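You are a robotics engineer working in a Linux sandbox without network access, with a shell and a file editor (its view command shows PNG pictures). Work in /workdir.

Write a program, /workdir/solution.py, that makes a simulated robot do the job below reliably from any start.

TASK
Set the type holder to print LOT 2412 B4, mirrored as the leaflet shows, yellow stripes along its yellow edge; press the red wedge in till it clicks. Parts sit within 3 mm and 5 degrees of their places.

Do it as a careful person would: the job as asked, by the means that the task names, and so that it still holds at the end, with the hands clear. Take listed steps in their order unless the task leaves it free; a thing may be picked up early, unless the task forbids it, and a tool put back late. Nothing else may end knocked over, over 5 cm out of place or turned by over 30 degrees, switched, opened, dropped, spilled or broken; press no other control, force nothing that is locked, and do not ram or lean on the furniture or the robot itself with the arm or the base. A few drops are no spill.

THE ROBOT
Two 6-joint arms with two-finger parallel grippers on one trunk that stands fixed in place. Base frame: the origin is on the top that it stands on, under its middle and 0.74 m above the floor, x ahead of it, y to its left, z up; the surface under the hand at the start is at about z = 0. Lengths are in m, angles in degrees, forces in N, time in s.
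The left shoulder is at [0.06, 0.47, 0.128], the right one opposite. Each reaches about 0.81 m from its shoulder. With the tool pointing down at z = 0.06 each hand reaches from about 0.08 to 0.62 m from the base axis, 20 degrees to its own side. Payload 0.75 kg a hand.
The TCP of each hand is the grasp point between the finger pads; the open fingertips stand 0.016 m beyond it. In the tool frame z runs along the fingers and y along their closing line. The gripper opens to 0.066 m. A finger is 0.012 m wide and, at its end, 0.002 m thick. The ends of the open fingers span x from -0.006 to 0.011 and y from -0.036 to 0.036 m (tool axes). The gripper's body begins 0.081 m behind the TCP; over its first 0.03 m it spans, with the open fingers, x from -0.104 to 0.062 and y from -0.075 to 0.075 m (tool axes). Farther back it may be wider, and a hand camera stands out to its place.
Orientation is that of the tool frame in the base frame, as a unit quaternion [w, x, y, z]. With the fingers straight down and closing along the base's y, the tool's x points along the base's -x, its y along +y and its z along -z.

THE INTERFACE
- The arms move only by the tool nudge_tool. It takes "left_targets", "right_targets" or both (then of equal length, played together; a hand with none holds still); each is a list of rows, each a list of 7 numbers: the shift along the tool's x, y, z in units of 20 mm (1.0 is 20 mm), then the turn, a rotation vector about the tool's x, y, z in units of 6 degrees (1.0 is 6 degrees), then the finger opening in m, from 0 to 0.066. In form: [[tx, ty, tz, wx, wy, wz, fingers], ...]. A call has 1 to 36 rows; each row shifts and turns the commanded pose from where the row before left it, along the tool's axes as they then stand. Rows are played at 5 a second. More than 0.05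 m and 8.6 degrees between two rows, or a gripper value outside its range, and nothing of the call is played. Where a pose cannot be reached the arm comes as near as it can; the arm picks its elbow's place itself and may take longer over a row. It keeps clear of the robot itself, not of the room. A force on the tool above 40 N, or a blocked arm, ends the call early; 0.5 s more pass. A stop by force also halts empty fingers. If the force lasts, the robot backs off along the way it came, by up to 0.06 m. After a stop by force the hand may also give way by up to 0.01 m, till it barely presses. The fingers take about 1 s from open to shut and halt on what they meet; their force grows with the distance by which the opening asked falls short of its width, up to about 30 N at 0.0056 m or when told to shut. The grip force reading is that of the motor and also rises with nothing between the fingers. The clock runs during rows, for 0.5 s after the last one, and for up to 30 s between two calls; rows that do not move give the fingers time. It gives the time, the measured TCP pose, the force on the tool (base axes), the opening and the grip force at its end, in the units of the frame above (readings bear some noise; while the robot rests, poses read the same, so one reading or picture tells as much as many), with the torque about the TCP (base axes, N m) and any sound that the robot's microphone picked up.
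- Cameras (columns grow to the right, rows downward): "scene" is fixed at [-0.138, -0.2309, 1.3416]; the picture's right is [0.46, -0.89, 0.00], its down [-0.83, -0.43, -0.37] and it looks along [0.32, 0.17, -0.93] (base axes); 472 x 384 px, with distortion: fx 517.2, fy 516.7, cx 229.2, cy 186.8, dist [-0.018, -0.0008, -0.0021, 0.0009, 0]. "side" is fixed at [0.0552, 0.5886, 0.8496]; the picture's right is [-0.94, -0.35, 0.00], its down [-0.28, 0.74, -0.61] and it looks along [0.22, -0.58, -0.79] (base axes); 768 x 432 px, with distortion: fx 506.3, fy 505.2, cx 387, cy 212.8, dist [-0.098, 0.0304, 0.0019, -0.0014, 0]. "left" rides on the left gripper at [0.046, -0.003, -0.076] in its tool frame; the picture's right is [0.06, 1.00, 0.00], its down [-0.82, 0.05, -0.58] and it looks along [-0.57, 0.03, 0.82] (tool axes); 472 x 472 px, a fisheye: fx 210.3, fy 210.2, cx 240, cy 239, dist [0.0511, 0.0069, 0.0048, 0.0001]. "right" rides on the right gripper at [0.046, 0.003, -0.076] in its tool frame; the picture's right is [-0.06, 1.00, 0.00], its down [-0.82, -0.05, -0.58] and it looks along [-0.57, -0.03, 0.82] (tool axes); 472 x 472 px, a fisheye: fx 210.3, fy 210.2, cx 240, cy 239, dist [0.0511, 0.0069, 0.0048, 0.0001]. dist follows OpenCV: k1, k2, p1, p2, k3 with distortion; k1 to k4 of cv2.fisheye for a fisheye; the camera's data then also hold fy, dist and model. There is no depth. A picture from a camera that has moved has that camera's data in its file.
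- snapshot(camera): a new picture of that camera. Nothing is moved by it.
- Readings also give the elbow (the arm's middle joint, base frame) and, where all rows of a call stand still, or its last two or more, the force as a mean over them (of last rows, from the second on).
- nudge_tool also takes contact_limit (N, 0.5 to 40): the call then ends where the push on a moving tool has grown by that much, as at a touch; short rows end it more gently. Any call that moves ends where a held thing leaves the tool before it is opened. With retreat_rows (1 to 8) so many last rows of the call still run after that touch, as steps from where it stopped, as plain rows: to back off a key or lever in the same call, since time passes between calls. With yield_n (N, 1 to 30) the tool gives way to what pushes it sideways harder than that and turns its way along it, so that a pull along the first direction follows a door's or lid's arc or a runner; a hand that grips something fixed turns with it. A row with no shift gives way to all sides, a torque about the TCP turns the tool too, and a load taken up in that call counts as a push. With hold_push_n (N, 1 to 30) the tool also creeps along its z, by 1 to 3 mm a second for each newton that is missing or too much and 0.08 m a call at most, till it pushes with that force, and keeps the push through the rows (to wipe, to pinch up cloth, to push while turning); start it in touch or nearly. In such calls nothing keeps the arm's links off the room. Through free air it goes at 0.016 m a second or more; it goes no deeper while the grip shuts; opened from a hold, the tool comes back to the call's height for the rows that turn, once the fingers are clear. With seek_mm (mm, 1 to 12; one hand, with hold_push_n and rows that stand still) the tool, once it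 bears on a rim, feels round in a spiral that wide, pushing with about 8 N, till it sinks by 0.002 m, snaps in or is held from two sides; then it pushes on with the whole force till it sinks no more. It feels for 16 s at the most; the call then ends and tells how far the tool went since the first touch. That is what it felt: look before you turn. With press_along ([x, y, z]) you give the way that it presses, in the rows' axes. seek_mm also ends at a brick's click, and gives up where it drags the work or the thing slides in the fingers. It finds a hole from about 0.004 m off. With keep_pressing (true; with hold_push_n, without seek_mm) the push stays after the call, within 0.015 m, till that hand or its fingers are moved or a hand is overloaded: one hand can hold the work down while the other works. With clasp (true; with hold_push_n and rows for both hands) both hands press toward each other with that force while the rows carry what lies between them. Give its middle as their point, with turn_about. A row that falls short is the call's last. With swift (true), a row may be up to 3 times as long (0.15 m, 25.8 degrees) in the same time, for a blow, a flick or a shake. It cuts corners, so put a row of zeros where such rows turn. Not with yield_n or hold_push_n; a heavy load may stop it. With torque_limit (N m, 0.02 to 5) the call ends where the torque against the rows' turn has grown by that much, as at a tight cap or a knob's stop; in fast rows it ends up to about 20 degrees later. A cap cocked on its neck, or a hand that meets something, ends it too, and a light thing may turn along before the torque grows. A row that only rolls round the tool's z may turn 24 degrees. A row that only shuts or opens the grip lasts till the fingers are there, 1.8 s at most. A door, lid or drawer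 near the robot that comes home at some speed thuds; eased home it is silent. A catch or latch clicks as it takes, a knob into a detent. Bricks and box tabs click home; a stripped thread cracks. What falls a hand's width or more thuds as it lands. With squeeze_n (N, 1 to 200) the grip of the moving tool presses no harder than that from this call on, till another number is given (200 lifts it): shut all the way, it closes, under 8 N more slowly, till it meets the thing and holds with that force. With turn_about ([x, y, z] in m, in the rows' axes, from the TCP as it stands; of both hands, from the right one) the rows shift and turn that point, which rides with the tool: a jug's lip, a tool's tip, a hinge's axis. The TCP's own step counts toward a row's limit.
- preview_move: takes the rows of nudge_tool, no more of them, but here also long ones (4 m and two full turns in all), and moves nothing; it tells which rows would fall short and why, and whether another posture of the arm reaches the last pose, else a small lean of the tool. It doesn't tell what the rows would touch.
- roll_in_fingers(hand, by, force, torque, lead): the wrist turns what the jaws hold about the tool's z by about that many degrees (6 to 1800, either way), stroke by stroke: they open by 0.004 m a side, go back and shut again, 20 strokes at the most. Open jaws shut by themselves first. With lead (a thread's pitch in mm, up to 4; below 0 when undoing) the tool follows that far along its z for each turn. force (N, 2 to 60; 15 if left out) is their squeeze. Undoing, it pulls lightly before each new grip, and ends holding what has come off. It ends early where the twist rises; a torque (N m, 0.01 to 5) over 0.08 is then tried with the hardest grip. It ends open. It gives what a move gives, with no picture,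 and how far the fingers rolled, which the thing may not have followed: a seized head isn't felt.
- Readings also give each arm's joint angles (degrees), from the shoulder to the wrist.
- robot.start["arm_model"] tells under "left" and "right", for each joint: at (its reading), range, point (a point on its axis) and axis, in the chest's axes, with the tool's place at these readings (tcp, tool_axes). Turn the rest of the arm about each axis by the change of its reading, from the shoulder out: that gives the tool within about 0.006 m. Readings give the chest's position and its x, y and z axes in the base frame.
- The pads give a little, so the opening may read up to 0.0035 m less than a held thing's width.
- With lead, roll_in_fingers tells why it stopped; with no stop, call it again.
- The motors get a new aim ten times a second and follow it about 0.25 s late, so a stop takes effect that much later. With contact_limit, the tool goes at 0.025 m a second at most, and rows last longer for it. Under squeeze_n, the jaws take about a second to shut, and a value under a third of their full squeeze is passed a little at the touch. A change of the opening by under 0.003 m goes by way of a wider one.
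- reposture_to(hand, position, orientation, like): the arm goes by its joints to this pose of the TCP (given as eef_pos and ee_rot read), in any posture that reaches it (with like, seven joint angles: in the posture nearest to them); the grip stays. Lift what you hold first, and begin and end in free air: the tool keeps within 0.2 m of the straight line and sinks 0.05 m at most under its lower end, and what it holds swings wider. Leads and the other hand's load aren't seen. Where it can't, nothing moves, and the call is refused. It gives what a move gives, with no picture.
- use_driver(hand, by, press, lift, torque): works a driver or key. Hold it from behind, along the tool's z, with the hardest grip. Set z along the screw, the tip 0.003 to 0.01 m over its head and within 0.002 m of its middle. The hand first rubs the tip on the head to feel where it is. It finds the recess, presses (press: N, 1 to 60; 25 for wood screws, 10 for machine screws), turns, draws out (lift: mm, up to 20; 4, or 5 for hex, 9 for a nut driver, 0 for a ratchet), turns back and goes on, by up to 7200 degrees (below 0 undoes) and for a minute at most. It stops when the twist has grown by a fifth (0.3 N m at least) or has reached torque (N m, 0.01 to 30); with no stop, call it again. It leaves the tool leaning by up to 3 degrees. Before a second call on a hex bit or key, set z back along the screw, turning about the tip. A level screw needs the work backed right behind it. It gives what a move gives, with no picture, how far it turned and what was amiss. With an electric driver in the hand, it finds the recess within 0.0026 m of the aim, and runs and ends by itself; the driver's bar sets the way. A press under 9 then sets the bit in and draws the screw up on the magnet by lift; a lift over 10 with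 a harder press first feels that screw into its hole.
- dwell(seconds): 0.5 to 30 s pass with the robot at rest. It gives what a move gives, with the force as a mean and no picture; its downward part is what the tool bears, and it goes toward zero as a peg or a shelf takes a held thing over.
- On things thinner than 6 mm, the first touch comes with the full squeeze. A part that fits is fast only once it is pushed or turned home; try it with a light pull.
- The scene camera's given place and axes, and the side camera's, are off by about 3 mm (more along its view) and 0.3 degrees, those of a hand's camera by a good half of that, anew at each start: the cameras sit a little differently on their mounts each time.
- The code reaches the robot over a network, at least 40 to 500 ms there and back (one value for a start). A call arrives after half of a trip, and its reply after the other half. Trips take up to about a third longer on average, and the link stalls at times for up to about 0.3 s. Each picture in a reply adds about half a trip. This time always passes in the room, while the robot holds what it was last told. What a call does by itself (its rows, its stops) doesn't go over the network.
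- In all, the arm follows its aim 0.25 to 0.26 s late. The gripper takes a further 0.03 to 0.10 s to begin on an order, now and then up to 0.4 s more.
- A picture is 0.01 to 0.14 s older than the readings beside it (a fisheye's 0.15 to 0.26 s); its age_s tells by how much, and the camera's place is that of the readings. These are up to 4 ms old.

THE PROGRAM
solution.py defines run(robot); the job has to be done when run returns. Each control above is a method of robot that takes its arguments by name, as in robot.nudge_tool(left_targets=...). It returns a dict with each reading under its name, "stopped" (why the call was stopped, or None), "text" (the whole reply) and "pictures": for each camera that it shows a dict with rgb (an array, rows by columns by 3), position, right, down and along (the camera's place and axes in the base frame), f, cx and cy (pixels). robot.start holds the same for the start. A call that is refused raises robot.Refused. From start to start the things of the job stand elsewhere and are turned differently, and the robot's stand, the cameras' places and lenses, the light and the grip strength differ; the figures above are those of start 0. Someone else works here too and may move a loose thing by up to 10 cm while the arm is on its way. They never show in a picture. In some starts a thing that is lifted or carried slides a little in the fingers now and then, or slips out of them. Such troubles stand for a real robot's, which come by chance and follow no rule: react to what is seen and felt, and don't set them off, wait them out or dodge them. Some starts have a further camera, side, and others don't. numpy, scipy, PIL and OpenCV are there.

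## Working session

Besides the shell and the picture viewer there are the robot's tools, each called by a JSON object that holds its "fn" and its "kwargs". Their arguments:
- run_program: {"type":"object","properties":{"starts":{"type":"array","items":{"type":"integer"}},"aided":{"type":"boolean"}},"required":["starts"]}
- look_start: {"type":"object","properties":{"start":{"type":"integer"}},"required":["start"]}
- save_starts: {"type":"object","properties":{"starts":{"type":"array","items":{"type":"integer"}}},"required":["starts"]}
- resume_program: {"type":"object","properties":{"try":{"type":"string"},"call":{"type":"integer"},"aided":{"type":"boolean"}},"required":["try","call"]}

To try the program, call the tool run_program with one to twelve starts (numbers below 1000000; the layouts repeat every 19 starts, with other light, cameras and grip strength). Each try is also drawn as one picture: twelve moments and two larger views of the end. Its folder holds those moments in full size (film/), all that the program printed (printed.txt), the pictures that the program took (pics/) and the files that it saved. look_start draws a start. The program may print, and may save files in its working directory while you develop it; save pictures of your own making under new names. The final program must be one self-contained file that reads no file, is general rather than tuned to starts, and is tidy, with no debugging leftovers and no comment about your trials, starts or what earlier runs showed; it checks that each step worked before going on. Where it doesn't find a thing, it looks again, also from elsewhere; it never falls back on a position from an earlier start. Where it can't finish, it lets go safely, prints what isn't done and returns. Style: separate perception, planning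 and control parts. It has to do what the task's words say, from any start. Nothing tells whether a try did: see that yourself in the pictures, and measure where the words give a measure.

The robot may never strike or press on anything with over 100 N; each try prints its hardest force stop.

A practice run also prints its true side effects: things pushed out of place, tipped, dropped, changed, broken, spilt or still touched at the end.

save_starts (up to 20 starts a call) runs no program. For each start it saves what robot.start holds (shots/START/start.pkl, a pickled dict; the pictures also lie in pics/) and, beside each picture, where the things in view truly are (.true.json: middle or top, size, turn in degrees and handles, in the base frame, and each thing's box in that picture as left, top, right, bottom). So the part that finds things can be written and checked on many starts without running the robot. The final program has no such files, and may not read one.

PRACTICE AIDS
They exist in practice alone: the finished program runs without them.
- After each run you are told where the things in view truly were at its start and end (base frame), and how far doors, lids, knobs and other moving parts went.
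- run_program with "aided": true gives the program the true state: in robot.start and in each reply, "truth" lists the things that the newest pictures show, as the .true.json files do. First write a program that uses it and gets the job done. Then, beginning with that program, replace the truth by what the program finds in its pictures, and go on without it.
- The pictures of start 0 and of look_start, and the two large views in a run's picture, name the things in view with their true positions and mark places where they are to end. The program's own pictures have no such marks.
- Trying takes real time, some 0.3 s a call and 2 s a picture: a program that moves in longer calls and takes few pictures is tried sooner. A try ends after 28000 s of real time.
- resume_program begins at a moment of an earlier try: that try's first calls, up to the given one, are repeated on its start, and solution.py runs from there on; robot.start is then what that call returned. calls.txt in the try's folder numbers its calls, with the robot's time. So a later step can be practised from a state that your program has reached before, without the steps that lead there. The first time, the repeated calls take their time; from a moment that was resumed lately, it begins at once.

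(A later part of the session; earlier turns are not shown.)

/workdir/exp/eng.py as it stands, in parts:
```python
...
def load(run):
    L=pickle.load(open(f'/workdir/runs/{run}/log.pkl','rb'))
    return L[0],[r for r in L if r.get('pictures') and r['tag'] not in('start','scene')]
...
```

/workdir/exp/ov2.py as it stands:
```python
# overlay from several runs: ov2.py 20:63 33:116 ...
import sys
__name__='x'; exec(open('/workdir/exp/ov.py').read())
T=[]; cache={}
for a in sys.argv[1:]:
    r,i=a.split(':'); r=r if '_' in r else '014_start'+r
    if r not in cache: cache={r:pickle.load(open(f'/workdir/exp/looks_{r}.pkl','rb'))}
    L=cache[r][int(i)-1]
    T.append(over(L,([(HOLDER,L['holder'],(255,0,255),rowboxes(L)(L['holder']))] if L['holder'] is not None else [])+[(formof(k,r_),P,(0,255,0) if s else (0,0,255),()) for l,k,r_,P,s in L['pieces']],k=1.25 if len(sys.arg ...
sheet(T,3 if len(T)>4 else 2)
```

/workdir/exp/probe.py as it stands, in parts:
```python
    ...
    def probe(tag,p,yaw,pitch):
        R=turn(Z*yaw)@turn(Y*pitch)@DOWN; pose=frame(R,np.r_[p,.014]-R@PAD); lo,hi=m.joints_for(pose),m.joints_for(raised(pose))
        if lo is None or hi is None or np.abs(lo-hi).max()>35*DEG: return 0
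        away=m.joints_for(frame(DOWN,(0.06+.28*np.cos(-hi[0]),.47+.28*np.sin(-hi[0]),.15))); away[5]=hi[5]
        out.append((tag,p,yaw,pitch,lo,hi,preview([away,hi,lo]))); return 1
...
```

```bash
cd /workdir; cat exp/probe.py exp/t21.py exp/t22.py; python3 - <<'E'
import pickle
D=pickle.load(open('/workdir/runs/015_start37/probe.pkl','rb')); print(type(D),len(D)); print(D[0] if isinstance(D,list) else list(D)[:5])
E
```

```text
import sys,pickle,itertools; sys.path.insert(0,'/workdir/exp')
import numpy as np, sol as S
from sol import *
def run(robot):
    arm=Arm(robot,'left'); m=arm.model; out=[]; rng=np.random.default_rng(0)
    def preview(path):
        qs=[arm.command]
        for q in path:
            n=int(np.abs(q-qs[-1]).max()/(14*DEG))+1; qs+=[qs[-1]+(q-qs[-1])*(k+1)/n for k in range(n)]
        P=[m.nominal(q) for q in qs]; rows=[(s[:3]/.02).tolist()+(s[3:]/(6*DEG)).tolist()+[.042] for s in (difference(a,b) for a,b in zip(P,P[1:]))]
        try: return len(rows),robot.preview_move(left_targets=rows)['text']
        except robot.Refused as e: return len(rows),'REFUSED '+str(e)
    def probe(tag,p,yaw,pitch):
        R=turn(Z*yaw)@turn(Y*pitch)@DOWN; pose=frame(R,np.r_[p,.014]-R@PAD); lo,hi=m.joints_for(pose),m.joints_for(raised(pose))
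        if lo is None or hi is None or np.abs(lo-hi).max()>35*DEG: return 0
        away=m.joints_for(frame(DOWN,(0.06+.28*np.cos(-hi[0]),.47+.28*np.sin(-hi[0]),.15))); away[5]=hi[5]
        out.append((tag,p,yaw,pitch,lo,hi,preview([away,hi,lo]))); return 1
    for tag,count in ('foot',450),('pole',200):
        n=0
        while n<count:
            if tag=='foot': a=rng.uniform(-110,10)*DEG; p=np.array([.06,.47])+rng.uniform(.09,.24)*np.array([np.cos(a),np.sin(a)])
            else: a=rng.uniform(-20,100)*DEG; p=rng.uniform(.06,.2)*np.array([np.cos(a),np.sin(a)])
            n+=probe(tag,p,rng.uniform(0,2*np.pi),rng.choice([0,0,12,-12,24,-24,34,-34,44])*DEG)
    pickle.dump((robot.start,out),open('probe.pkl','wb'))
    for o in out[:3]: print(o[-1])
exec(open('/workdir/exp/dev.py').read())
import re,collections
start,out=pickle.load(open('/workdir/runs/015_start37/probe.pkl','rb')); m=Kinematics(start,'left')
print(collections.Counter((o[0],re.sub(r'[\d.]+(, )?','',o[-1][1])[:150]) for o in out).most_common(12))
for tag,c in ('foot',np.array([.06,.47])),('pole',np.zeros(2)):
    O=[o for o in out if o[0]==tag]; bad=np.array(['short' in o[-1][1] for o in O]); r=np.array([np.linalg.norm(o[1]-c) for o in O])
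    own=np.array([Planner.clearance(m,o[4],hand_boxes(.042),[Box(b.pose,b.half+4*MM) for b in POLE+ARM_FEET]) for o in O])
    print(tag,bad.mean())
    for lo in np.arange(.06,.24,.02):
        k=(r>=lo)&(r<lo+.02)
        if k.any(): print(f'  r {lo:.2f} n{k.sum()} bad {bad[k].sum()}  passed by my model {(own[k]>.001).sum()}, of them bad {(bad&k&(own>.001)).sum()}; good but rejected {(~bad&k&(own<=.001)).sum()}')
print('r, outward lean of wrist, sideways lean, tool x heading from radial, J, short')
for o in sorted([o for o in out if o[0]=='foot'],key=lambda o:np.linalg.norm(o[1]-(.06,.47))):
    d=np.r_[o[1]-(.06,.47),0]; r=np.linalg.norm(d); d/=r; P=m.nominal(o[4]); t=o[-1][1]
    bad='short' in t; lean=np.arcsin(-P[:3,2]@d)/DEG
    if r<.145 and (not bad or lean>18) or r>.17 and bad:
        print(f"{r*1e3:.0f} out{lean:.0f} side{np.arcsin(P[:3,2]@np.cross(Z,d))/DEG:.0f} x{wrap(heading(P[:3,0])-heading(d))/DEG:.0f}",(o[4][[1,2,4]]/DEG).round().astype(int),re.sub(r'.*short: row ([\d, ]+).*short by (\S+) m and (\S+).*',r'rows \1 \2',t)+f'/{o[-1][0]}' if bad else 'OK')
exec(open('/workdir/exp/dev.py').read())
import re
from scipy.optimize import minimize
start,out=pickle.load(open('/workdir/runs/015_start37/probe.pkl','rb')); m=Kinematics(start,'left')
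O=[o for o in out if o[0]=='foot']; P=np.array([m.nominal(o[4]) for o in O]); bad=np.array(['short' in o[-1][1] for o in O])
short=np.array([float(re.search(r'short by (\S+) m',o[-1][1]).group(1)) if b else 0 for o,b in zip(O,bad)])
rows=[re.search(r'short: row ([\d, ]+)',o[-1][1]).group(1).replace(',','').split() if b else [] for o,b in zip(O,bad)]
lastbad=np.array([str(o[-1][0]) in r for o,r in zip(O,rows)]); print(bad.sum(),lastbad.sum())
print([ (round(np.linalg.norm(o[1]-(.06,.47))*1e3),r,o[-1][0]) for o,r,b,l in zip(O,rows,bad,lastbad) if b and not l])
# hand = points sampled on my boxes; obstacle = stack of square/round prisms
pts=np.vstack([apply(b.pose,np.array(list(itertools.product((-1,0,1),repeat=3)))*b.half) for b in hand_boxes(.042)]); part=np.repeat(np.arange(len(hand_boxes(.042))),27)
W=np.einsum('nij,kj->nki',P[:,:3,:3],pts)+P[:,None,:3,3]-(.06,.47,0)
def dist(p,square):
    R1,H1,R2,H2=p
    rad=np.abs(W[...,:2]).max(-1) if square else np.linalg.norm(W[...,:2],axis=-1)
    return np.minimum(np.maximum(rad-R1,W[...,2]-H1),np.maximum(np.linalg.norm(W[...,:2],axis=-1)-R2,W[...,2]-H2))
for square in 0,1:
    best=min((((dist(p,square).min(1)<0)!=lastbad).sum(),p) for p in itertools.product(np.arange(.07,.13,.005),np.arange(.02,.13,.015),np.arange(.03,.1,.01),(.17,.22)))
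    print(square,best)
<class 'tuple'> 2
[{'stopped': None, 'text': 't: 0.0\nleft_eef_pos: [0.3231, 0.1467, 0.2157]\nleft_ee_rot: [-0.004, -0.001, 1.0, 0.005]\nleft_ft_force: [0.2, -0.4, 0.3]\nleft_ft_torque: [0.02, -0.01, 0.04]\nleft_width: 0.066\nleft_finger_force: 0.2\nleft_joint angles: [50.9, 11.8, 0.0, 77.1, 0.0, 91.8, 50.9]\nleft_elbow: [0.1348, 0.3769, 0.4101]\nright_eef_pos: [0.3203, -0.1511, 0.216]\nright_ee_rot: [-0.004, 0.0, 1.0, -0.004]\nright_ft_force: [-0.5, -0.1, -0.2]\nright_ft_torque: [0.02, 0.03, 0.0]\nright_width: 0.066\nright_finger_force: 0.0\nright_joint angles: [50.7, 10.6, 0.0, 78.7, 0.1, 91.4, 50.7]\nright_elbow: [0.132, -0.3823, 0.4119]\nchest position: [-0.0001, -0.0001, 0.128]\nchest axes: [[1.0, 0.0004, 0.0], [-0.0004, 1.0, 0.0], [0.0, 0.0, 1.0]]', 't': 0.0, 'left_eef_pos': [0.3231, 0.1467, 0.2157], 'left_ee_rot': [-0.004, -0.001, 1.0, 0.005], 'left_ft_force': [0.2, -0.4, 0.3], 'left_ft_torque': [0.02, -0.01, 0.04], 'left_width': 0.066, 'left_finger_force': 0.2, 'left_joint angles': [50.9, 11.8, 0.0, 77.1, 0.0, 91.8, 50.9], 'left_elbow': [0.1348, 0.3769, 0.4101], 'right_eef_pos': [0.3203, -0.1511, 0.216], 'right_ee_rot': [-0.004, 0.0, 1.0, -0.004], 'right_ft_force': [-0.5, -0.1, -0.2], 'right_ft_torque': [0.02, 0.03, 0.0], 'right_width': 0.066, 'right_finger_force': 0.0, 'right_joint angles': [50.7, 10.6, 0.0, 78.7, 0.1, 91.4, 50.7], 'right_elbow': [0.132, -0.3823, 0.4119], 'chest position': [-0.0001, -0.0001, 0.128], 'chest axes': [[1.0, 0.0004, 0.0], [-0.0004, 1.0, 0.0], [0.0, 0.0, 1.0]], 'truth': [{'name': 'type holder', 'centre': [0.311, 0.022, 0.011], 'size': [0.206, 0.127, 0.022], 'yaw': -95.0, 'tilt': 0, 'foot_top_z': [0.0, 0.022]}, {'name': 'letter l type', 'centre': [0.113, -0.076, 0.011], 'size': [0.016, 0.028, 0.022], 'yaw': 97.0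, 'tilt': 0, 'foot_top_z': [0.0, 0.022]}, {'name': 'letter o type', 'centre': [0.163, 0.192, 0.011], 'size': [0.016, 0.028, 0.022], 'yaw': 116.0, 'tilt': 0, 'foot_top_z': [0.0, 0.022]}, {'name': 'letter t type', 'centre': [0.498, 0.286, 0.011], 'size': [0.016, 0.028, 0.022], 'yaw': 100.0, 'tilt': 0, 'foot_top_z': [0.0, 0.022]}, {'name': 'brass space', 'centre': [0.211, -0.003, 0.009], 'size': [0.01, 0.028, 0.018], 'yaw': 12.0, 'tilt': 0, 'foot_top_z': [0.0, 0.018]}, {'name': 'figure two type', 'centre': [0.145, 0.03, 0.011], 'size': [0.016, 0.028, 0.022], 'yaw': 90.0, 'tilt': 0, 'foot_top_z': [0.0, 0.022]}, {'name': 'figure four type', 'centre': [0.41, -0.365, 0.011], 'size': [0.016, 0.028, 0.022], 'yaw': -170.0, 'tilt': 0, 'foot_top_z': [0.0, 0.022]}, {'name': 'figure one type', 'centre': [0.488, 0.236, 0.011], 'size': [0.016, 0.028, 0.022], 'yaw': 152.0, 'tilt': 0, 'foot_top_z': [0.0, 0.022]}, {'name': 'figure two type', 'centre': [0.112, -0.311, 0.011], 'size': [0.016, 0.028, 0.022], 'yaw': 79.0, 'tilt': 0, 'foot_top_z': [0.0, 0.022]}, {'name': 'brass space', 'centre': [0.088, 0.117, 0.009], 'size': [0.01, 0.028, 0.018], 'yaw': 60.0, 'tilt': 0, 'foot_top_z': [0.0, 0.018]}, {'name': 'letter b type', 'centre': [0.082, 0.354, 0.011], 'size': [0.016, 0.028, 0.022], 'yaw': 69.0, 'tilt': 0, 'foot_top_z': [0.0, 0.022]}, {'name': 'figure four type', 'centre': [0.28, -0.115, 0.011], 'size': [0.016, 0.028, 0.022], 'yaw': -105.0, 'tilt': 0, 'foot_top_z': [0.0, 0.022]}, {'name': 'lock wedge', 'centre': [0.084, -0.136, 0.013], 'size': [0.016, 0.028, 0.025], 'yaw': 126.0, 'tilt': 0, 'foot_top_z': [0.0, 0.025]}, {'name': 'figure seven type', 'centre': [0.289, 0.232, 0.016], 'size': [0.016, 0.028, 0.022], 'yaw': -89.0, 'tilt': 0, 'foot_top_z': [0.005, 0.027]}, {'name': 'figure three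 type', 'centre': [0.231, -0.185, 0.016], 'size': [0.016, 0.028, 0.022], 'yaw': -90.0, 'tilt': 0, 'foot_top_z': [0.005, 0.027]}, {'name': 'figure eight type', 'centre': [0.228, 0.19, 0.016], 'size': [0.016, 0.028, 0.022], 'yaw': -89.0, 'tilt': 0, 'foot_top_z': [0.005, 0.027]}], 'pictures': {'scene': {'position': array([ 0.3489, -0.1359,  1.4414]), 'right': array([0.9763, 0.2166, 0.    ]), 'down': array([ 0.2149, -0.9685, -0.1256]), 'along': array([-0.0272,  0.1226, -0.9921]), 'f': 439.0, 'cx': 229.2, 'cy': 186.8, 'fy': 438.5, 'dist': array([-0.018 , -0.0008, -0.0021,  0.0009,  0.    ]), 'model': 'radial', 'age_s': 0.037, 'rgb': array([[[ 97, 102,  93],
        [ 97, 102,  94],
        [ 98, 103,  94],
        ...,
        [150, 149, 137],
        [151, 150, 137],
        [150, 149, 136]],

       [[ 98, 103,  94],
        [100, 104,  95],
        [101, 106,  97],
        ...,
        [150, 148, 136],
        [150, 149, 135],
        [149, 148, 134]],

       [[100, 105,  96],
        [101, 105,  97],
        [102, 107,  98],
        ...,
        [150, 150, 136],
        [149, 149, 135],
        [148, 148, 134]],

       ...,

       [[177, 184, 176],
        [179, 185, 178],
        [180, 186, 179],
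        ...,
        [147, 147, 132],
        [147, 146, 132],
        [146, 145, 131]],

       [[179, 185, 178],
        [180, 186, 179],
        [180, 186, 179],
        ...,
        [147, 146, 132],
        [146, 145, 132],
        [147, 145, 132]],

       [[179, 185, 177],
        [179, 184, 177],
        [179, 185, 177],
        ...,
        [147, 145, 132],
        [147, 145, 132],
        [148, 145, 132]]], shape=(384, 472, 3), dtype=uint8)}, 'right': {'position': array([ 0.2741, -0.1476,  0.292 ]), 'right': array([ 0.0604,  0.9981, -0.0082]), 'down': array([ 0.8207, -0.045 ,  0.5696]), 'along': array([ 0.5682, -0.0412, -0.8219]), 'f': 210.3, 'cx': 240.0, 'cy': 239.0, 'fy': 210.2, 'dist': array([0.0511, 0.0069, 0.0048, 0.0001]), 'model': 'fisheye', 'age_s': 0.232, 'rgb': array([[[3, 4, 2],
        [0, 0, 0],
        [0, 0, 0],
        ...,
        [0, 0, 0],
        [0, 0, 0],
        [0, 0, 0]],

       [[0, 1, 0],
        [0, 0, 0],
        [0, 0, 0],
        ...,
        [0, 0, 0],
        [0, 0, 0],
        [0, 0, 0]],

       [[0, 0, 1],
        [0, 0, 0],
        [0, 0, 0],
        ...,
        [0, 0, 0],
        [0, 0, 0],
        [0, 0, 0]],

       ...,

       [[2, 1, 1],
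        [1, 2, 2],
        [0, 1, 1],
        ...,
        [0, 0, 0],
        [0, 2, 0],
        [1, 1, 0]],

       [[0, 2, 1],
        [1, 2, 4],
        [2, 2, 4],
        ...,
        [0, 0, 0],
        [3, 1, 1],
        [5, 2, 2]],

       [[0, 1, 0],
        [4, 4, 5],
        [1, 2, 2],
        ...,
        [0, 0, 0],
        [0, 0, 0],
        [4, 0, 0]]], shape=(472, 472, 3), dtype=uint8)}, 'left': {'position': array([0.2764, 0.1424, 0.2913]), 'right': array([-0.06  ,  0.9981,  0.011 ]), 'down': array([0.8199, 0.043 , 0.5709]), 'along': array([ 0.5693,  0.0432, -0.821 ]), 'f': 210.3, 'cx': 240.0, 'cy': 239.0, 'fy': 210.2, 'dist': array([0.0511, 0.0069, 0.0048, 0.0001]), 'model': 'fisheye', 'age_s': 0.202, 'rgb': array([[[1, 2, 1],
        [1, 0, 1],
        [1, 0, 0],
        ...,
        [1, 1, 1],
        [0, 0, 0],
        [0, 0, 0]],

       [[1, 0, 1],
        [0, 0, 0],
        [0, 0, 0],
        ...,
        [0, 1, 0],
        [0, 0, 0],
        [0, 0, 0]],

       [[0, 0, 0],
        [0, 1, 0],
        [0, 0, 0],
        ...,
        [0, 0, 0],
        [0, 0, 0],
        [0, 0, 0]],

       ...,

       [[1, 0, 0],
        [1, 0, 1],
        [0, 0, 0],
        ...,
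        [0, 0, 1],
        [0, 0, 1],
        [1, 1, 1]],

       [[2, 1, 1],
        [1, 1, 1],
        [1, 1, 0],
        ...,
        [0, 1, 1],
        [0, 0, 0],
        [1, 1, 0]],

       [[1, 1, 1],
        [1, 0, 0],
        [0, 0, 0],
        ...,
        [0, 1, 1],
        [0, 1, 1],
        [0, 0, 0]]], shape=(472, 472, 3), dtype=uint8)}, 'side': {'position': array([-0.1824, -0.5534,  0.8391]), 'right': array([ 0.7983, -0.6022,  0.    ]), 'down': array([-0.4373, -0.5796, -0.6876]), 'along': array([ 0.4141,  0.549 , -0.7261]), 'f': 436.0, 'cx': 387.0, 'cy': 212.8, 'fy': 435.1, 'dist': array([-0.098 ,  0.0304,  0.0019, -0.0014,  0.    ]), 'model': 'radial', 'age_s': 0.028, 'rgb': array([[[ 76,  80,  77],
        [ 75,  79,  75],
        [ 72,  77,  71],
        ...,
        [127, 130, 116],
        [132, 130, 115],
        [127, 122, 111]],

       [[ 66,  71,  66],
        [ 72,  77,  73],
        [ 72,  77,  73],
        ...,
        [124, 125, 109],
        [128, 127, 111],
        [125, 121, 109]],

       [[ 67,  73,  69],
        [ 73,  77,  74],
        [ 75,  79,  76],
        ...,
        [124, 124, 112],
        [124, 125, 112],
        [127, 125, 112]],

       ...,

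       [[117, 120, 116],
        [113, 120, 111],
        [110, 116, 106],
        ...,
        [120, 118, 106],
        [118, 114, 103],
        [122, 118, 108]],

       [[120, 123, 115],
        [118, 124, 115],
        [114, 120, 111],
        ...,
        [117, 116, 106],
        [115, 114, 105],
        [115, 114, 105]],

       [[118, 123, 113],
        [117, 121, 110],
        [111, 116, 108],
        ...,
        [114, 111, 101],
        [115, 114, 103],
        [114, 117, 103]]], shape=(432, 768, 3), dtype=uint8)}}, 'arm_model': {'left': {'at': [50.93, 11.77, 0.0, 77.11, -0.04, 91.84, 50.91], 'range': [[-175.0, 175.0], [-104.0, 70.0], [0.0, 0.0], [2.0, 178.0], [-175.0, 175.0], [-105.0, 126.0], [-175.0, 175.0]], 'point': [[0.06, 0.47, -0.048], [0.06, 0.47, 0.0], [0.06, 0.47, 0.0], [0.1353, 0.3772, 0.2816], [0.2614, 0.222, 0.2855], [0.3244, 0.1443, 0.2874], [0.3236, 0.1454, 0.1827]], 'axis': [[0.0, 0.0, -1.0], [0.7764, 0.6303, 0.0], [0.0, 0.0, 0.0], [0.7764, 0.6303, 0.0], [-0.6301, 0.7762, -0.0194], [0.7764, 0.6303, 0.0007], [0.0075, -0.0103, 0.9999]], 'slides': [False, False, False, False, False, False, False], 'tcp': [0.3229, 0.1464, 0.0877], 'tool_axes': [[-1.0, -0.0005, 0.0067], [-0.0005, 0.9999, 0.0103], [-0.0067, 0.0103, -0.9999]]}, 'right': {'at': [50.72, 10.56, 0.0, 78.73, 0.1, 91.38, 50.68], 'range': [[-175.0, 175.0], [-104.0, 70.0], [0.0, 0.0], [2.0, 178.0], [-175.0, 175.0], [-105.0, 126.0], [-175.0, 175.0]], 'point': [[0.06, -0.47, -0.048], [0.06, -0.47, 0.0], [0.06, -0.47, 0.0], [0.1319, -0.3821, 0.284], [0.2585, -0.2273, 0.2865], [0.3218, -0.1499, 0.2877], [0.3209, -0.1507, 0.183]], 'axis': [[0.0, 0.0, 1.0], [-0.7741, 0.6331, 0.0], [0.0, 0.0, 0.0], [-0.7741, 0.6331, 0.0], [0.633, 0.774, 0.0122], [-0.7741, 0.6331, 0.0017], [-0.0088, -0.0081, -0.9999]],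 'slides': [False, False, False, False, False, False, False], 'tcp': [0.3201, -0.1515, 0.088], 'tool_axes': [[-1.0, 0.0002, 0.008], [0.0001, 1.0, -0.0081], [-0.008, -0.0081, -0.9999]]}}}, [('foot', array([0.16871417, 0.39786727]), 0.25744424357926954, np.float64(0.0), array([ 5.64353596e-01, -5.19799544e-01,  2.78596987e+00,  7.09156156e-04,
< truncated lines 256-1479 >
...posture reaches the last pose from here; it does with the tool turned by [9.0, 8.0, 8.0] degrees about the base axes)")), ('pole', array([-0.00609974,  0.07983169]), 4.999520803065647, np.float64(0.0), array([1.73443550e+00, 3.19038342e-01, 1.84788957e+00, 3.73295799e-04,
       9.75225526e-01, 4.49725092e-01]), array([1.73443551e+00, 2.25039743e-01, 1.76602904e+00, 3.40792225e-04,
       1.15108466e+00, 4.49796563e-01]), (7, "left hand would fall short: row 7 (row 7: the arm would meet the robot's body; short by 0.038 m and 0.0 degrees; no clear posture reaches the last pose from here; it does with the tool turned by [-4.0, 14.0, 0.0] degrees about the base axes)")), ('pole', array([0.06331966, 0.01165063]), 5.836546577487107, np.float64(-0.20943951023931956), array([ 1.64571309,  0.44515879,  1.65395796, -0.2347971 ,  0.9785214 ,
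        1.32350886]), array([ 1.64570827,  0.36145506,  1.57450946, -0.21429795,  1.13760342,
        1.28185789]), (8, "left hand would fall short: row 8 (row 8: the arm would meet the robot's body; short by 0.039 m and 0.0 degrees; no clear posture reaches the last pose from here)")), ('pole', array([ 0.17469354, -0.04666155]), 2.3971053613162514, np.float64(0.20943951023931956), array([ 1.40748028,  0.59361637,  1.39958283, -0.15458163,  0.98713838,
       -2.40454643]), array([ 1.40747759,  0.52166092,  1.31236322, -0.14157131,  1.1445823 ,
       -2.43135451]), (19, 'every row is in reach')), ('pole', array([0.14585766, 0.04638745]), 2.2934271117764853, np.float64(0.767944870877505), array([ 1.61299406,  0.2495291 ,  2.2497152 , -1.51099477,  0.50323064,
       -1.03604726]), array([ 1.61290775,  0.0774472 ,  2.19603728, -1.13497849,  0.55977489,
       -1.4703868 ]), (17, 'every row is in reach')), ('pole', array([0.1412739 , 0.05200351]), 4.8728269201280945, np.float64(0.5934119456780721), array([ 1.38559144,  0.83926004,  1.05929875, -0.01440474,  1.83691738,
       -0.02514605]), array([ 1.38559139,  0.76949445,  0.97393653, -0.01522694,  1.9920283 ,
       -0.02758496]), (10, 'every row is in reach')), ('pole', array([ 0.0918796 , -0.01598131]), 0.9188633860864751, np.float64(0.0), array([1.50008232e+00, 5.64875800e-01, 1.43117407e+00, 5.41886445e-04,
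       1.14478752e+00, 2.41788692e+00]), array([1.50008232e+00, 4.94406005e-01, 1.34311596e+00, 5.13948738e-04,
       1.30331543e+00, 2.41797552e+00]), (12, "left hand would fall short: row 12 (row 12: the arm would meet the robot's body; short by 0.016 m and 0.0 degrees; no clear posture reaches the last pose from here; it does with the tool turned by [-2.0, 15.0, 0.0] degrees about the base axes)")), ('pole', array([0.18686068, 0.03013169]), 5.695281520409448, np.float64(0.0), array([1.28465785e+00, 4.92611076e-01, 1.55774091e+00, 5.35419060e-04,
       1.09169550e+00, 6.95671299e-01]), array([1.28465785e+00, 4.15262381e-01, 1.47330019e+00, 5.02289941e-04,
       1.25348492e+00, 6.95762040e-01]), (7, 'every row is in reach')), ('pole', array([0.00216637, 0.10094835]), 0.5917140283897183, np.float64(-0.4188790204786391), array([ 1.86644216,  0.44502166,  1.70499491, -0.26708575,  1.33162553,
        2.56569421]), array([ 1.86643916,  0.35301446,  1.63428266, -0.26020077,  1.48874748,
        2.52277821]), (11, "left hand would fall short: row 11 (row 11: the arm would meet the robot's body; short by 0.056 m and 0.0 degrees; no clear posture reaches the last pose from here; it does with the tool turned by [-23.0, -15.0, -12.0] degrees about the base axes)")), ('pole', array([0.16745721, 0.07416199]), 0.1773105530654855, np.float64(-0.20943951023931956), array([ 1.40424213,  0.35232238,  1.80936631, -0.2493208 ,  0.99644188,
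        1.7184123 ]), array([ 1.40423648,  0.25962417,  1.73083795, -0.22763171,  1.16285481,
        1.67258916]), (7, 'every row is in reach')), ('pole', array([0.13464657, 0.09401758]), 3.312109802427444, np.float64(-0.5934119456780721), array([ 1.08424605,  0.39702344,  1.85997785,  0.61487667,  1.16864384,
       -2.2168061 ]), array([ 1.08425161,  0.28744082,  1.79989897,  0.58185346,  1.30894869,
       -2.11579177]), (17, 'every row is in reach')), ('pole', array([ 0.16064913, -0.02592587]), 0.8017043964912486, np.float64(-0.20943951023931956), array([ 1.43331154,  0.72704214,  1.15079013, -0.16642297,  1.39578936,
        2.27408798]), array([ 1.43331006,  0.67165419,  1.05093379, -0.16389563,  1.54893   ,
        2.24846358]), (12, 'every row is in reach')), ('pole', array([0.1127739 , 0.09942797]), 0.09112153616319763, np.float64(0.767944870877505), array([1.05578874, 0.47429194, 1.84397184, 0.72065597, 1.28801596,
       0.76905782]), array([1.0557939 , 0.3443973 , 1.79577454, 0.69529814, 1.42346488,
       0.88751661]), (7, 'every row is in reach')), ('pole', array([ 0.17410559, -0.01074526]), 0.3653834298296988, np.float64(0.767944870877505), array([1.03427448, 0.70441904, 1.40652437, 0.79106659, 1.2992484 ,
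       1.06909821]), array([1.0342781 , 0.60222329, 1.35456819, 0.76718312, 1.40904186,
       1.17995576]), (8, 'every row is in reach')), ('pole', array([ 0.08322278, -0.01408743]), 4.716219844999082, np.float64(0.0), array([ 1.52301610e+00,  5.77520761e-01,  1.40872868e+00, -7.82954150e-05,
        1.15598209e+00, -4.47531478e-02]), array([ 1.52301610e+00,  5.08281430e-01,  1.31983685e+00, -7.18806995e-05,
        1.31411325e+00, -4.47660119e-02]), (9, "left hand would fall short: row 9 (row 9: the arm would meet the robot's body; short by 0.037 m and 0.0 degrees; no clear posture reaches the last pose from here)")), ('pole', array([0.1873202 , 0.03191149]), 3.3643127517604925, np.float64(0.0), array([ 1.29566578e+00,  4.79003350e-01,  1.58122744e+00, -9.42826960e-04,
        1.08116016e+00, -1.62359943e+00]), array([ 1.29566577e+00,  4.00373464e-01,  1.49727402e+00, -8.76436045e-04,
        1.24374347e+00, -1.62376074e+00]), (15, 'every row is in reach')), ('pole', array([0.08478469, 0.17758313]), 5.823909847135255, np.float64(0.0), array([1.47533088e+00, 3.96768971e-02, 2.25930517e+00, 8.55310435e-04,
       8.42874027e-01, 1.01464912e+00]), array([ 1.47533092e+00, -8.48380461e-02,  2.16857485e+00,  7.35722615e-04,
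        1.05811929e+00,  1.01485877e+00]), (5, 'every row is in reach')), ('pole', array([0.11779409, 0.06595252]), 0.4221417802175926, np.float64(0.767944870877505), array([1.05453399, 0.43607108, 1.91491864, 0.89331716, 1.0936213 ,
       0.92064473]), array([1.05453932, 0.30040777, 1.86639381, 0.8311689 , 1.21372611,
       1.07354923]), (8, 'every row is in reach')), ('pole', array([ 0.13066881, -0.03324182]), 1.4453812347123678, np.float64(0.20943951023931956), array([1.40402492, 0.50635426, 1.55412858, 0.07797128, 0.88087569,
       2.80496791]), array([1.40402641, 0.42588644, 1.4715092 , 0.06957842, 1.04352225,
       2.81960448]), (12, 'every row is in reach')), ('pole', array([0.12348298, 0.02161252]), 5.826484925599397, np.float64(-0.20943951023931956), array([ 1.50756316,  0.41501258,  1.70508542, -0.22639015,  0.92897406,
        1.17754766]), array([ 1.50755802,  0.32843404,  1.62615486, -0.20412468,  1.09069016,
        1.13583573]), (7, 'every row is in reach')), ('pole', array([0.07078321, 0.009492  ]), 5.989518118194799, np.float64(-0.4188790204786391), array([ 1.72622659,  0.46657554,  1.66753317, -0.49628867,  1.00580619,
        1.70106011]), array([ 1.72621598,  0.37672118,  1.59650605, -0.45651786,  1.14886368,
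        1.61734456]), (8, "left hand would fall short: row 8 (row 8: the arm would meet the robot's body; short by 0.06 m and 0.0 degrees; no clear posture reaches the last pose from here)")), ('pole', array([0.11872548, 0.05394734]), 0.6087887613681174, np.float64(-0.4188790204786391), array([ 1.59040946,  0.52789574,  1.55967709, -0.34556553,  1.3241481 ,
        2.32941289]), array([ 1.59040564,  0.44399539,  1.48716305, -0.33640991,  1.47159227,
        2.27635759]), (10, 'every row is in reach')), ('pole', array([0.06243869, 0.0194844 ]), 0.9429983449895654, np.float64(0.4188790204786391), array([1.42601243, 0.31330364, 1.93946928, 0.4964695 , 0.63975247,
       2.00346116]), array([1.42602471, 0.20059258, 1.86598581, 0.40443884, 0.80763563,
       2.12579007]), (9, "left hand would fall short: row 9 (row 9: the arm would meet the robot's body; short by 0.036 m and 0.0 degrees; no clear posture reaches the last pose from here)")), ('pole', array([ 0.10364907, -0.01846209]), 3.720774305147483, np.float64(0.4188790204786391), array([ 1.62867929,  0.77901558,  1.10930231, -0.33425632,  1.5157651 ,
       -0.87153876]), array([ 1.62867704,  0.71660728,  1.01374909, -0.33527376,  1.66499202,
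       -0.92340056]), (14, "left hand would fall short: row 10, 11, 12, 13, 14 (row 10: the arm would meet the robot's body; short by 0.006 m and 1.0 degrees; no clear posture reaches the last pose from here; it does with the tool turned by [-8.0, 13.0, 0.0] degrees about the base axes)")), ('pole', array([0.01047697, 0.091396  ]), 2.279813196706298, np.float64(-0.20943951023931956), array([ 1.62708891,  0.35584075,  1.80367813,  0.15867353,  1.13826166,
       -2.45504011]), array([ 1.62709139,  0.26348969,  1.72514767,  0.1491474 ,  1.30713378,
       -2.42720307]), (17, "left hand would fall short: row 16, 17 (row 16: the arm would meet the robot's body; short by 0.004 m and 0.0 degrees; no clear posture reaches the last pose from here; it does with the tool turned by [-23.0, -20.0, 0.0] degrees about the base axes)")), ('pole', array([0.18834602, 0.04822052]), 2.7211509729562127, np.float64(0.20943951023931956), array([ 1.36253694,  0.36206836,  1.79941068, -0.22318739,  0.86752528,
       -2.06521955]), array([ 1.36253091,  0.26739241,  1.71944185, -0.19722005,  1.03835888,
       -2.10987916]), (17, 'every row is in reach')), ('pole', array([0.01803305, 0.07893288]), 2.8990185135661566, np.float64(0.0), array([ 1.68666175e+00,  3.02256561e-01,  1.87473706e+00, -1.00759883e-03,
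        9.64338293e-01, -1.69776756e+00]), array([ 1.68666173e+00,  2.06576447e-01,  1.79275806e+00, -9.07984143e-04,
        1.14199741e+00, -1.69796346e+00]), (14, "left hand would fall short: row 13, 14 (row 13: the arm would meet the robot's body; short by 0.011 m and 0.0 degrees; no clear posture reaches the last pose from here)")), ('pole', array([0.08914098, 0.12580279]), 2.4651854222667384, np.float64(0.4188790204786391), array([ 1.71059948,  0.07934522,  2.2969745 , -0.62811166,  0.63851951,
       -1.6210324 ]), array([ 1.71055812, -0.06601265,  2.21452804, -0.49348185,  0.83208717,
       -1.80153607]), (16, 'every row is in reach')), ('pole', array([0.19184206, 0.01272319]), 2.3274815111576617, np.float64(0.767944870877505), array([ 1.48750052,  0.33418667,  2.10027152, -1.44768382,  0.45213936,
       -1.18770072]), array([ 1.48742101,  0.18057114,  2.04970247, -1.07424979,  0.5156468 ,
       -1.60808516]), (18, 'every row is in reach')), ('pole', array([0.06290203, 0.06291437]), 5.031287743824352, np.float64(0.0), array([1.56074079e+00, 3.50601161e-01, 1.79677030e+00, 2.43314044e-04,
       9.94823714e-01, 3.07874373e-01]), array([1.56074079e+00, 2.59719541e-01, 1.71497215e+00, 2.24224593e-04,
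       1.16750348e+00, 3.07919760e-01]), (6, "left hand would fall short: row 6 (row 6: the arm would meet the robot's body; short by 0.039 m and 0.0 degrees; no clear posture reaches the last pose from here)")), ('pole', array([0.06562544, 0.12816607]), 0.09715220190520359, np.float64(0.0), array([1.54338485e+00, 1.65149169e-01, 2.08454325e+00, 9.73257541e-04,
       8.91688077e-01, 1.63908924e+00]), array([1.54338488e+00, 5.49969219e-02, 1.99954146e+00, 8.58411249e-04,
       1.08684211e+00, 1.63930238e+00]), (7, 'every row is in reach')), ('pole', array([0.11541817, 0.12060739]), 2.1420088597609337, np.float64(-0.20943951023931956), array([ 1.37151587,  0.30513869,  1.88593586,  0.08265874,  1.14639052,
       -2.81195998]), array([ 1.37151732,  0.20766812,  1.80715518,  0.07770961,  1.32207845,
       -2.79702171]), (19, 'every row is in reach')), ('pole', array([-0.00486402,  0.12240572]), 0.541485440723168, np.float64(0.0), array([1.74723616e+00, 1.90707420e-01, 2.04681477e+00, 7.17057379e-04,
       9.03388856e-01, 2.28744160e+00]), array([1.74723618e+00, 8.33564067e-02, 1.96264261e+00, 6.36457877e-04,
       1.09491202e+00, 2.28759500e+00]), (9, 'every row is in reach')), ('pole', array([0.01360127, 0.08525511]), 2.026266319821602, np.float64(-0.20943951023931956), array([ 1.63834138,  0.38892617,  1.74891023,  0.1117656 ,  1.18717635,
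       -2.67082846]), array([ 1.63834301,  0.29982357,  1.67025382,  0.10610857,  1.35394557,
       -2.65175628]), (19, "left hand would fall short: row 19 (row 19: the arm would meet the robot's body; short by 0.019 m and 0.0 degrees; no clear posture reaches the last pose from here; it does with the tool turned by [-13.0, -7.0, 0.0] degrees about the base axes)")), ('pole', array([-0.00893548,  0.0697104 ]), 2.1293079405726347, np.float64(0.767944870877505), array([ 2.06793967,  0.24803577,  2.25228798, -1.31941047,  0.67468878,
       -0.98574538]), array([ 2.0678774 ,  0.07559048,  2.19857224, -1.07591141,  0.75802099,
       -1.30718534]), (16, "left hand would fall short: row 16 (row 16: the arm would meet the robot's body; short by 0.03 m and 0.0 degrees; another posture of the arm reaches the last pose)")), ('pole', array([0.10814006, 0.08375254]), 4.304268308788982, np.float64(-0.20943951023931956), array([ 1.38863818,  0.20895905,  2.03587844,  0.1736873 ,  0.73000902,
       -0.71102622]), array([ 1.38864361,  0.10122719,  1.95523226,  0.14581424,  0.91601881,
       -0.67020875]), (10, 'every row is in reach')), ('pole', array([0.05780442, 0.02934821]), 2.1281965602276824, np.float64(0.20943951023931956), array([ 1.63880688,  0.3349329 ,  1.84390397, -0.17141842,  0.79867182,
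       -2.4073562 ]), array([ 1.63880171,  0.23746457,  1.76388022, -0.14829616,  0.97392417,
       -2.44378363]), (17, "left hand would fall short: row 16, 17 (row 16: the arm would meet the robot's body; short by 0.023 m and 2.0 degrees; no clear posture reaches the last pose from here)")), ('pole', array([0.13895492, 0.11704152]), 0.5290625906498481, np.float64(0.0), array([1.34072983e+00, 2.15960704e-01, 2.00888734e+00, 9.13047976e-04,
       9.16353023e-01, 1.86840044e+00]), array([1.34072986e+00, 1.11330535e-01, 1.92541817e+00, 8.13771029e-04,
       1.10445237e+00, 1.86859147e+00]), (8, 'every row is in reach')), ('pole', array([0.16457956, 0.09051689]), 5.216952016119431, np.float64(-0.20943951023931956), array([ 1.3282614 ,  0.20756819,  2.03792947, -0.08385008,  0.69595316,
        0.32016736]), array([ 1.3282581 ,  0.09968281,  1.95725203, -0.06949202,  0.88397028,
        0.29985992]), (6, 'every row is in reach'))]]
```

View /workdir/shots/18/pics/000_scene.png

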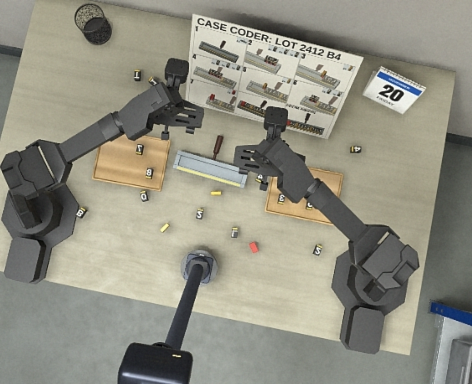

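```bash
cd /workdir
awk -F'[][ ]' '$2>=44 && $2<=60' runs/014_start37/trace.txt | grep -v glide | cut -c1-250 | head -24; python3 exp/ov2.py 37:22 37:23 20:103 32:30
```

```text
[44 127s] look#21 search r [101 -97 151] d=0.9/0.23 space,5,4,L,2,wedge H[270.6 24.4 0.0 -94.6]
[44 127s] surveyed O(161,191,-0) 7(286,231,4) 8(225,189,4) space(208,-3,-1) 5(229,-265,4) 3(229,-183,3) 4(276,-114,-0) None:side(447,-240,2) L(111,-75,0) 2(143,30,-0) B(80,354,1) space(86,117,0) T(496,284,-0) 1(486,234,0) 4(408,-363,-2) 2(109,-309,1)
[44 127s] == advance 0 [] real 216s cpu 39s
[44 127s] pick L [111.4 -74.8 0.1 96.9] right lean 24 open 42 cost 2.0 -> slot
[47 144s] forget L [111.4 -74.8 0.1 96.9]
[47 144s] look#22 as_pla r [111 -82 50] d=0.8/0.28 space,2,wedge
[47 144s] == advance 0 [] real 233s cpu 40s
[47 144s] forget None:side [447.0 -240.7 2.2 -2.5]
[47 144s] PRINT Trying again: no way to move 'L'
[48 148s] == advance 0 [] real 236s cpu 40s
[50 152s] look#23 search r [413 -257 162] d=1.1/0.30 4 H-missed
[52 159s] look#24 search r [397 -281 160] d=1.4/0.33 5,4 H-missed
[54 164s] look#25 search r [406 -181 157] d=1.0/0.22 5 H[271.3 24.3 0.0 -94.6]
[56 169s] look#26 search r [413 -159 160] d=1.0/0.24 3,4,4
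[58 174s] look#27 search r [110 -110 162] d=0.8/0.19 space,4,2,wedge,L H[271.4 24.4 0.0 -94.6]
[58 174s] pick L [49.5 -78.5 1.9 96.0] left lean 34 open 30 cost 3.1 -> [340.0 -60.0 0.0 -90.0] tilt 0
```

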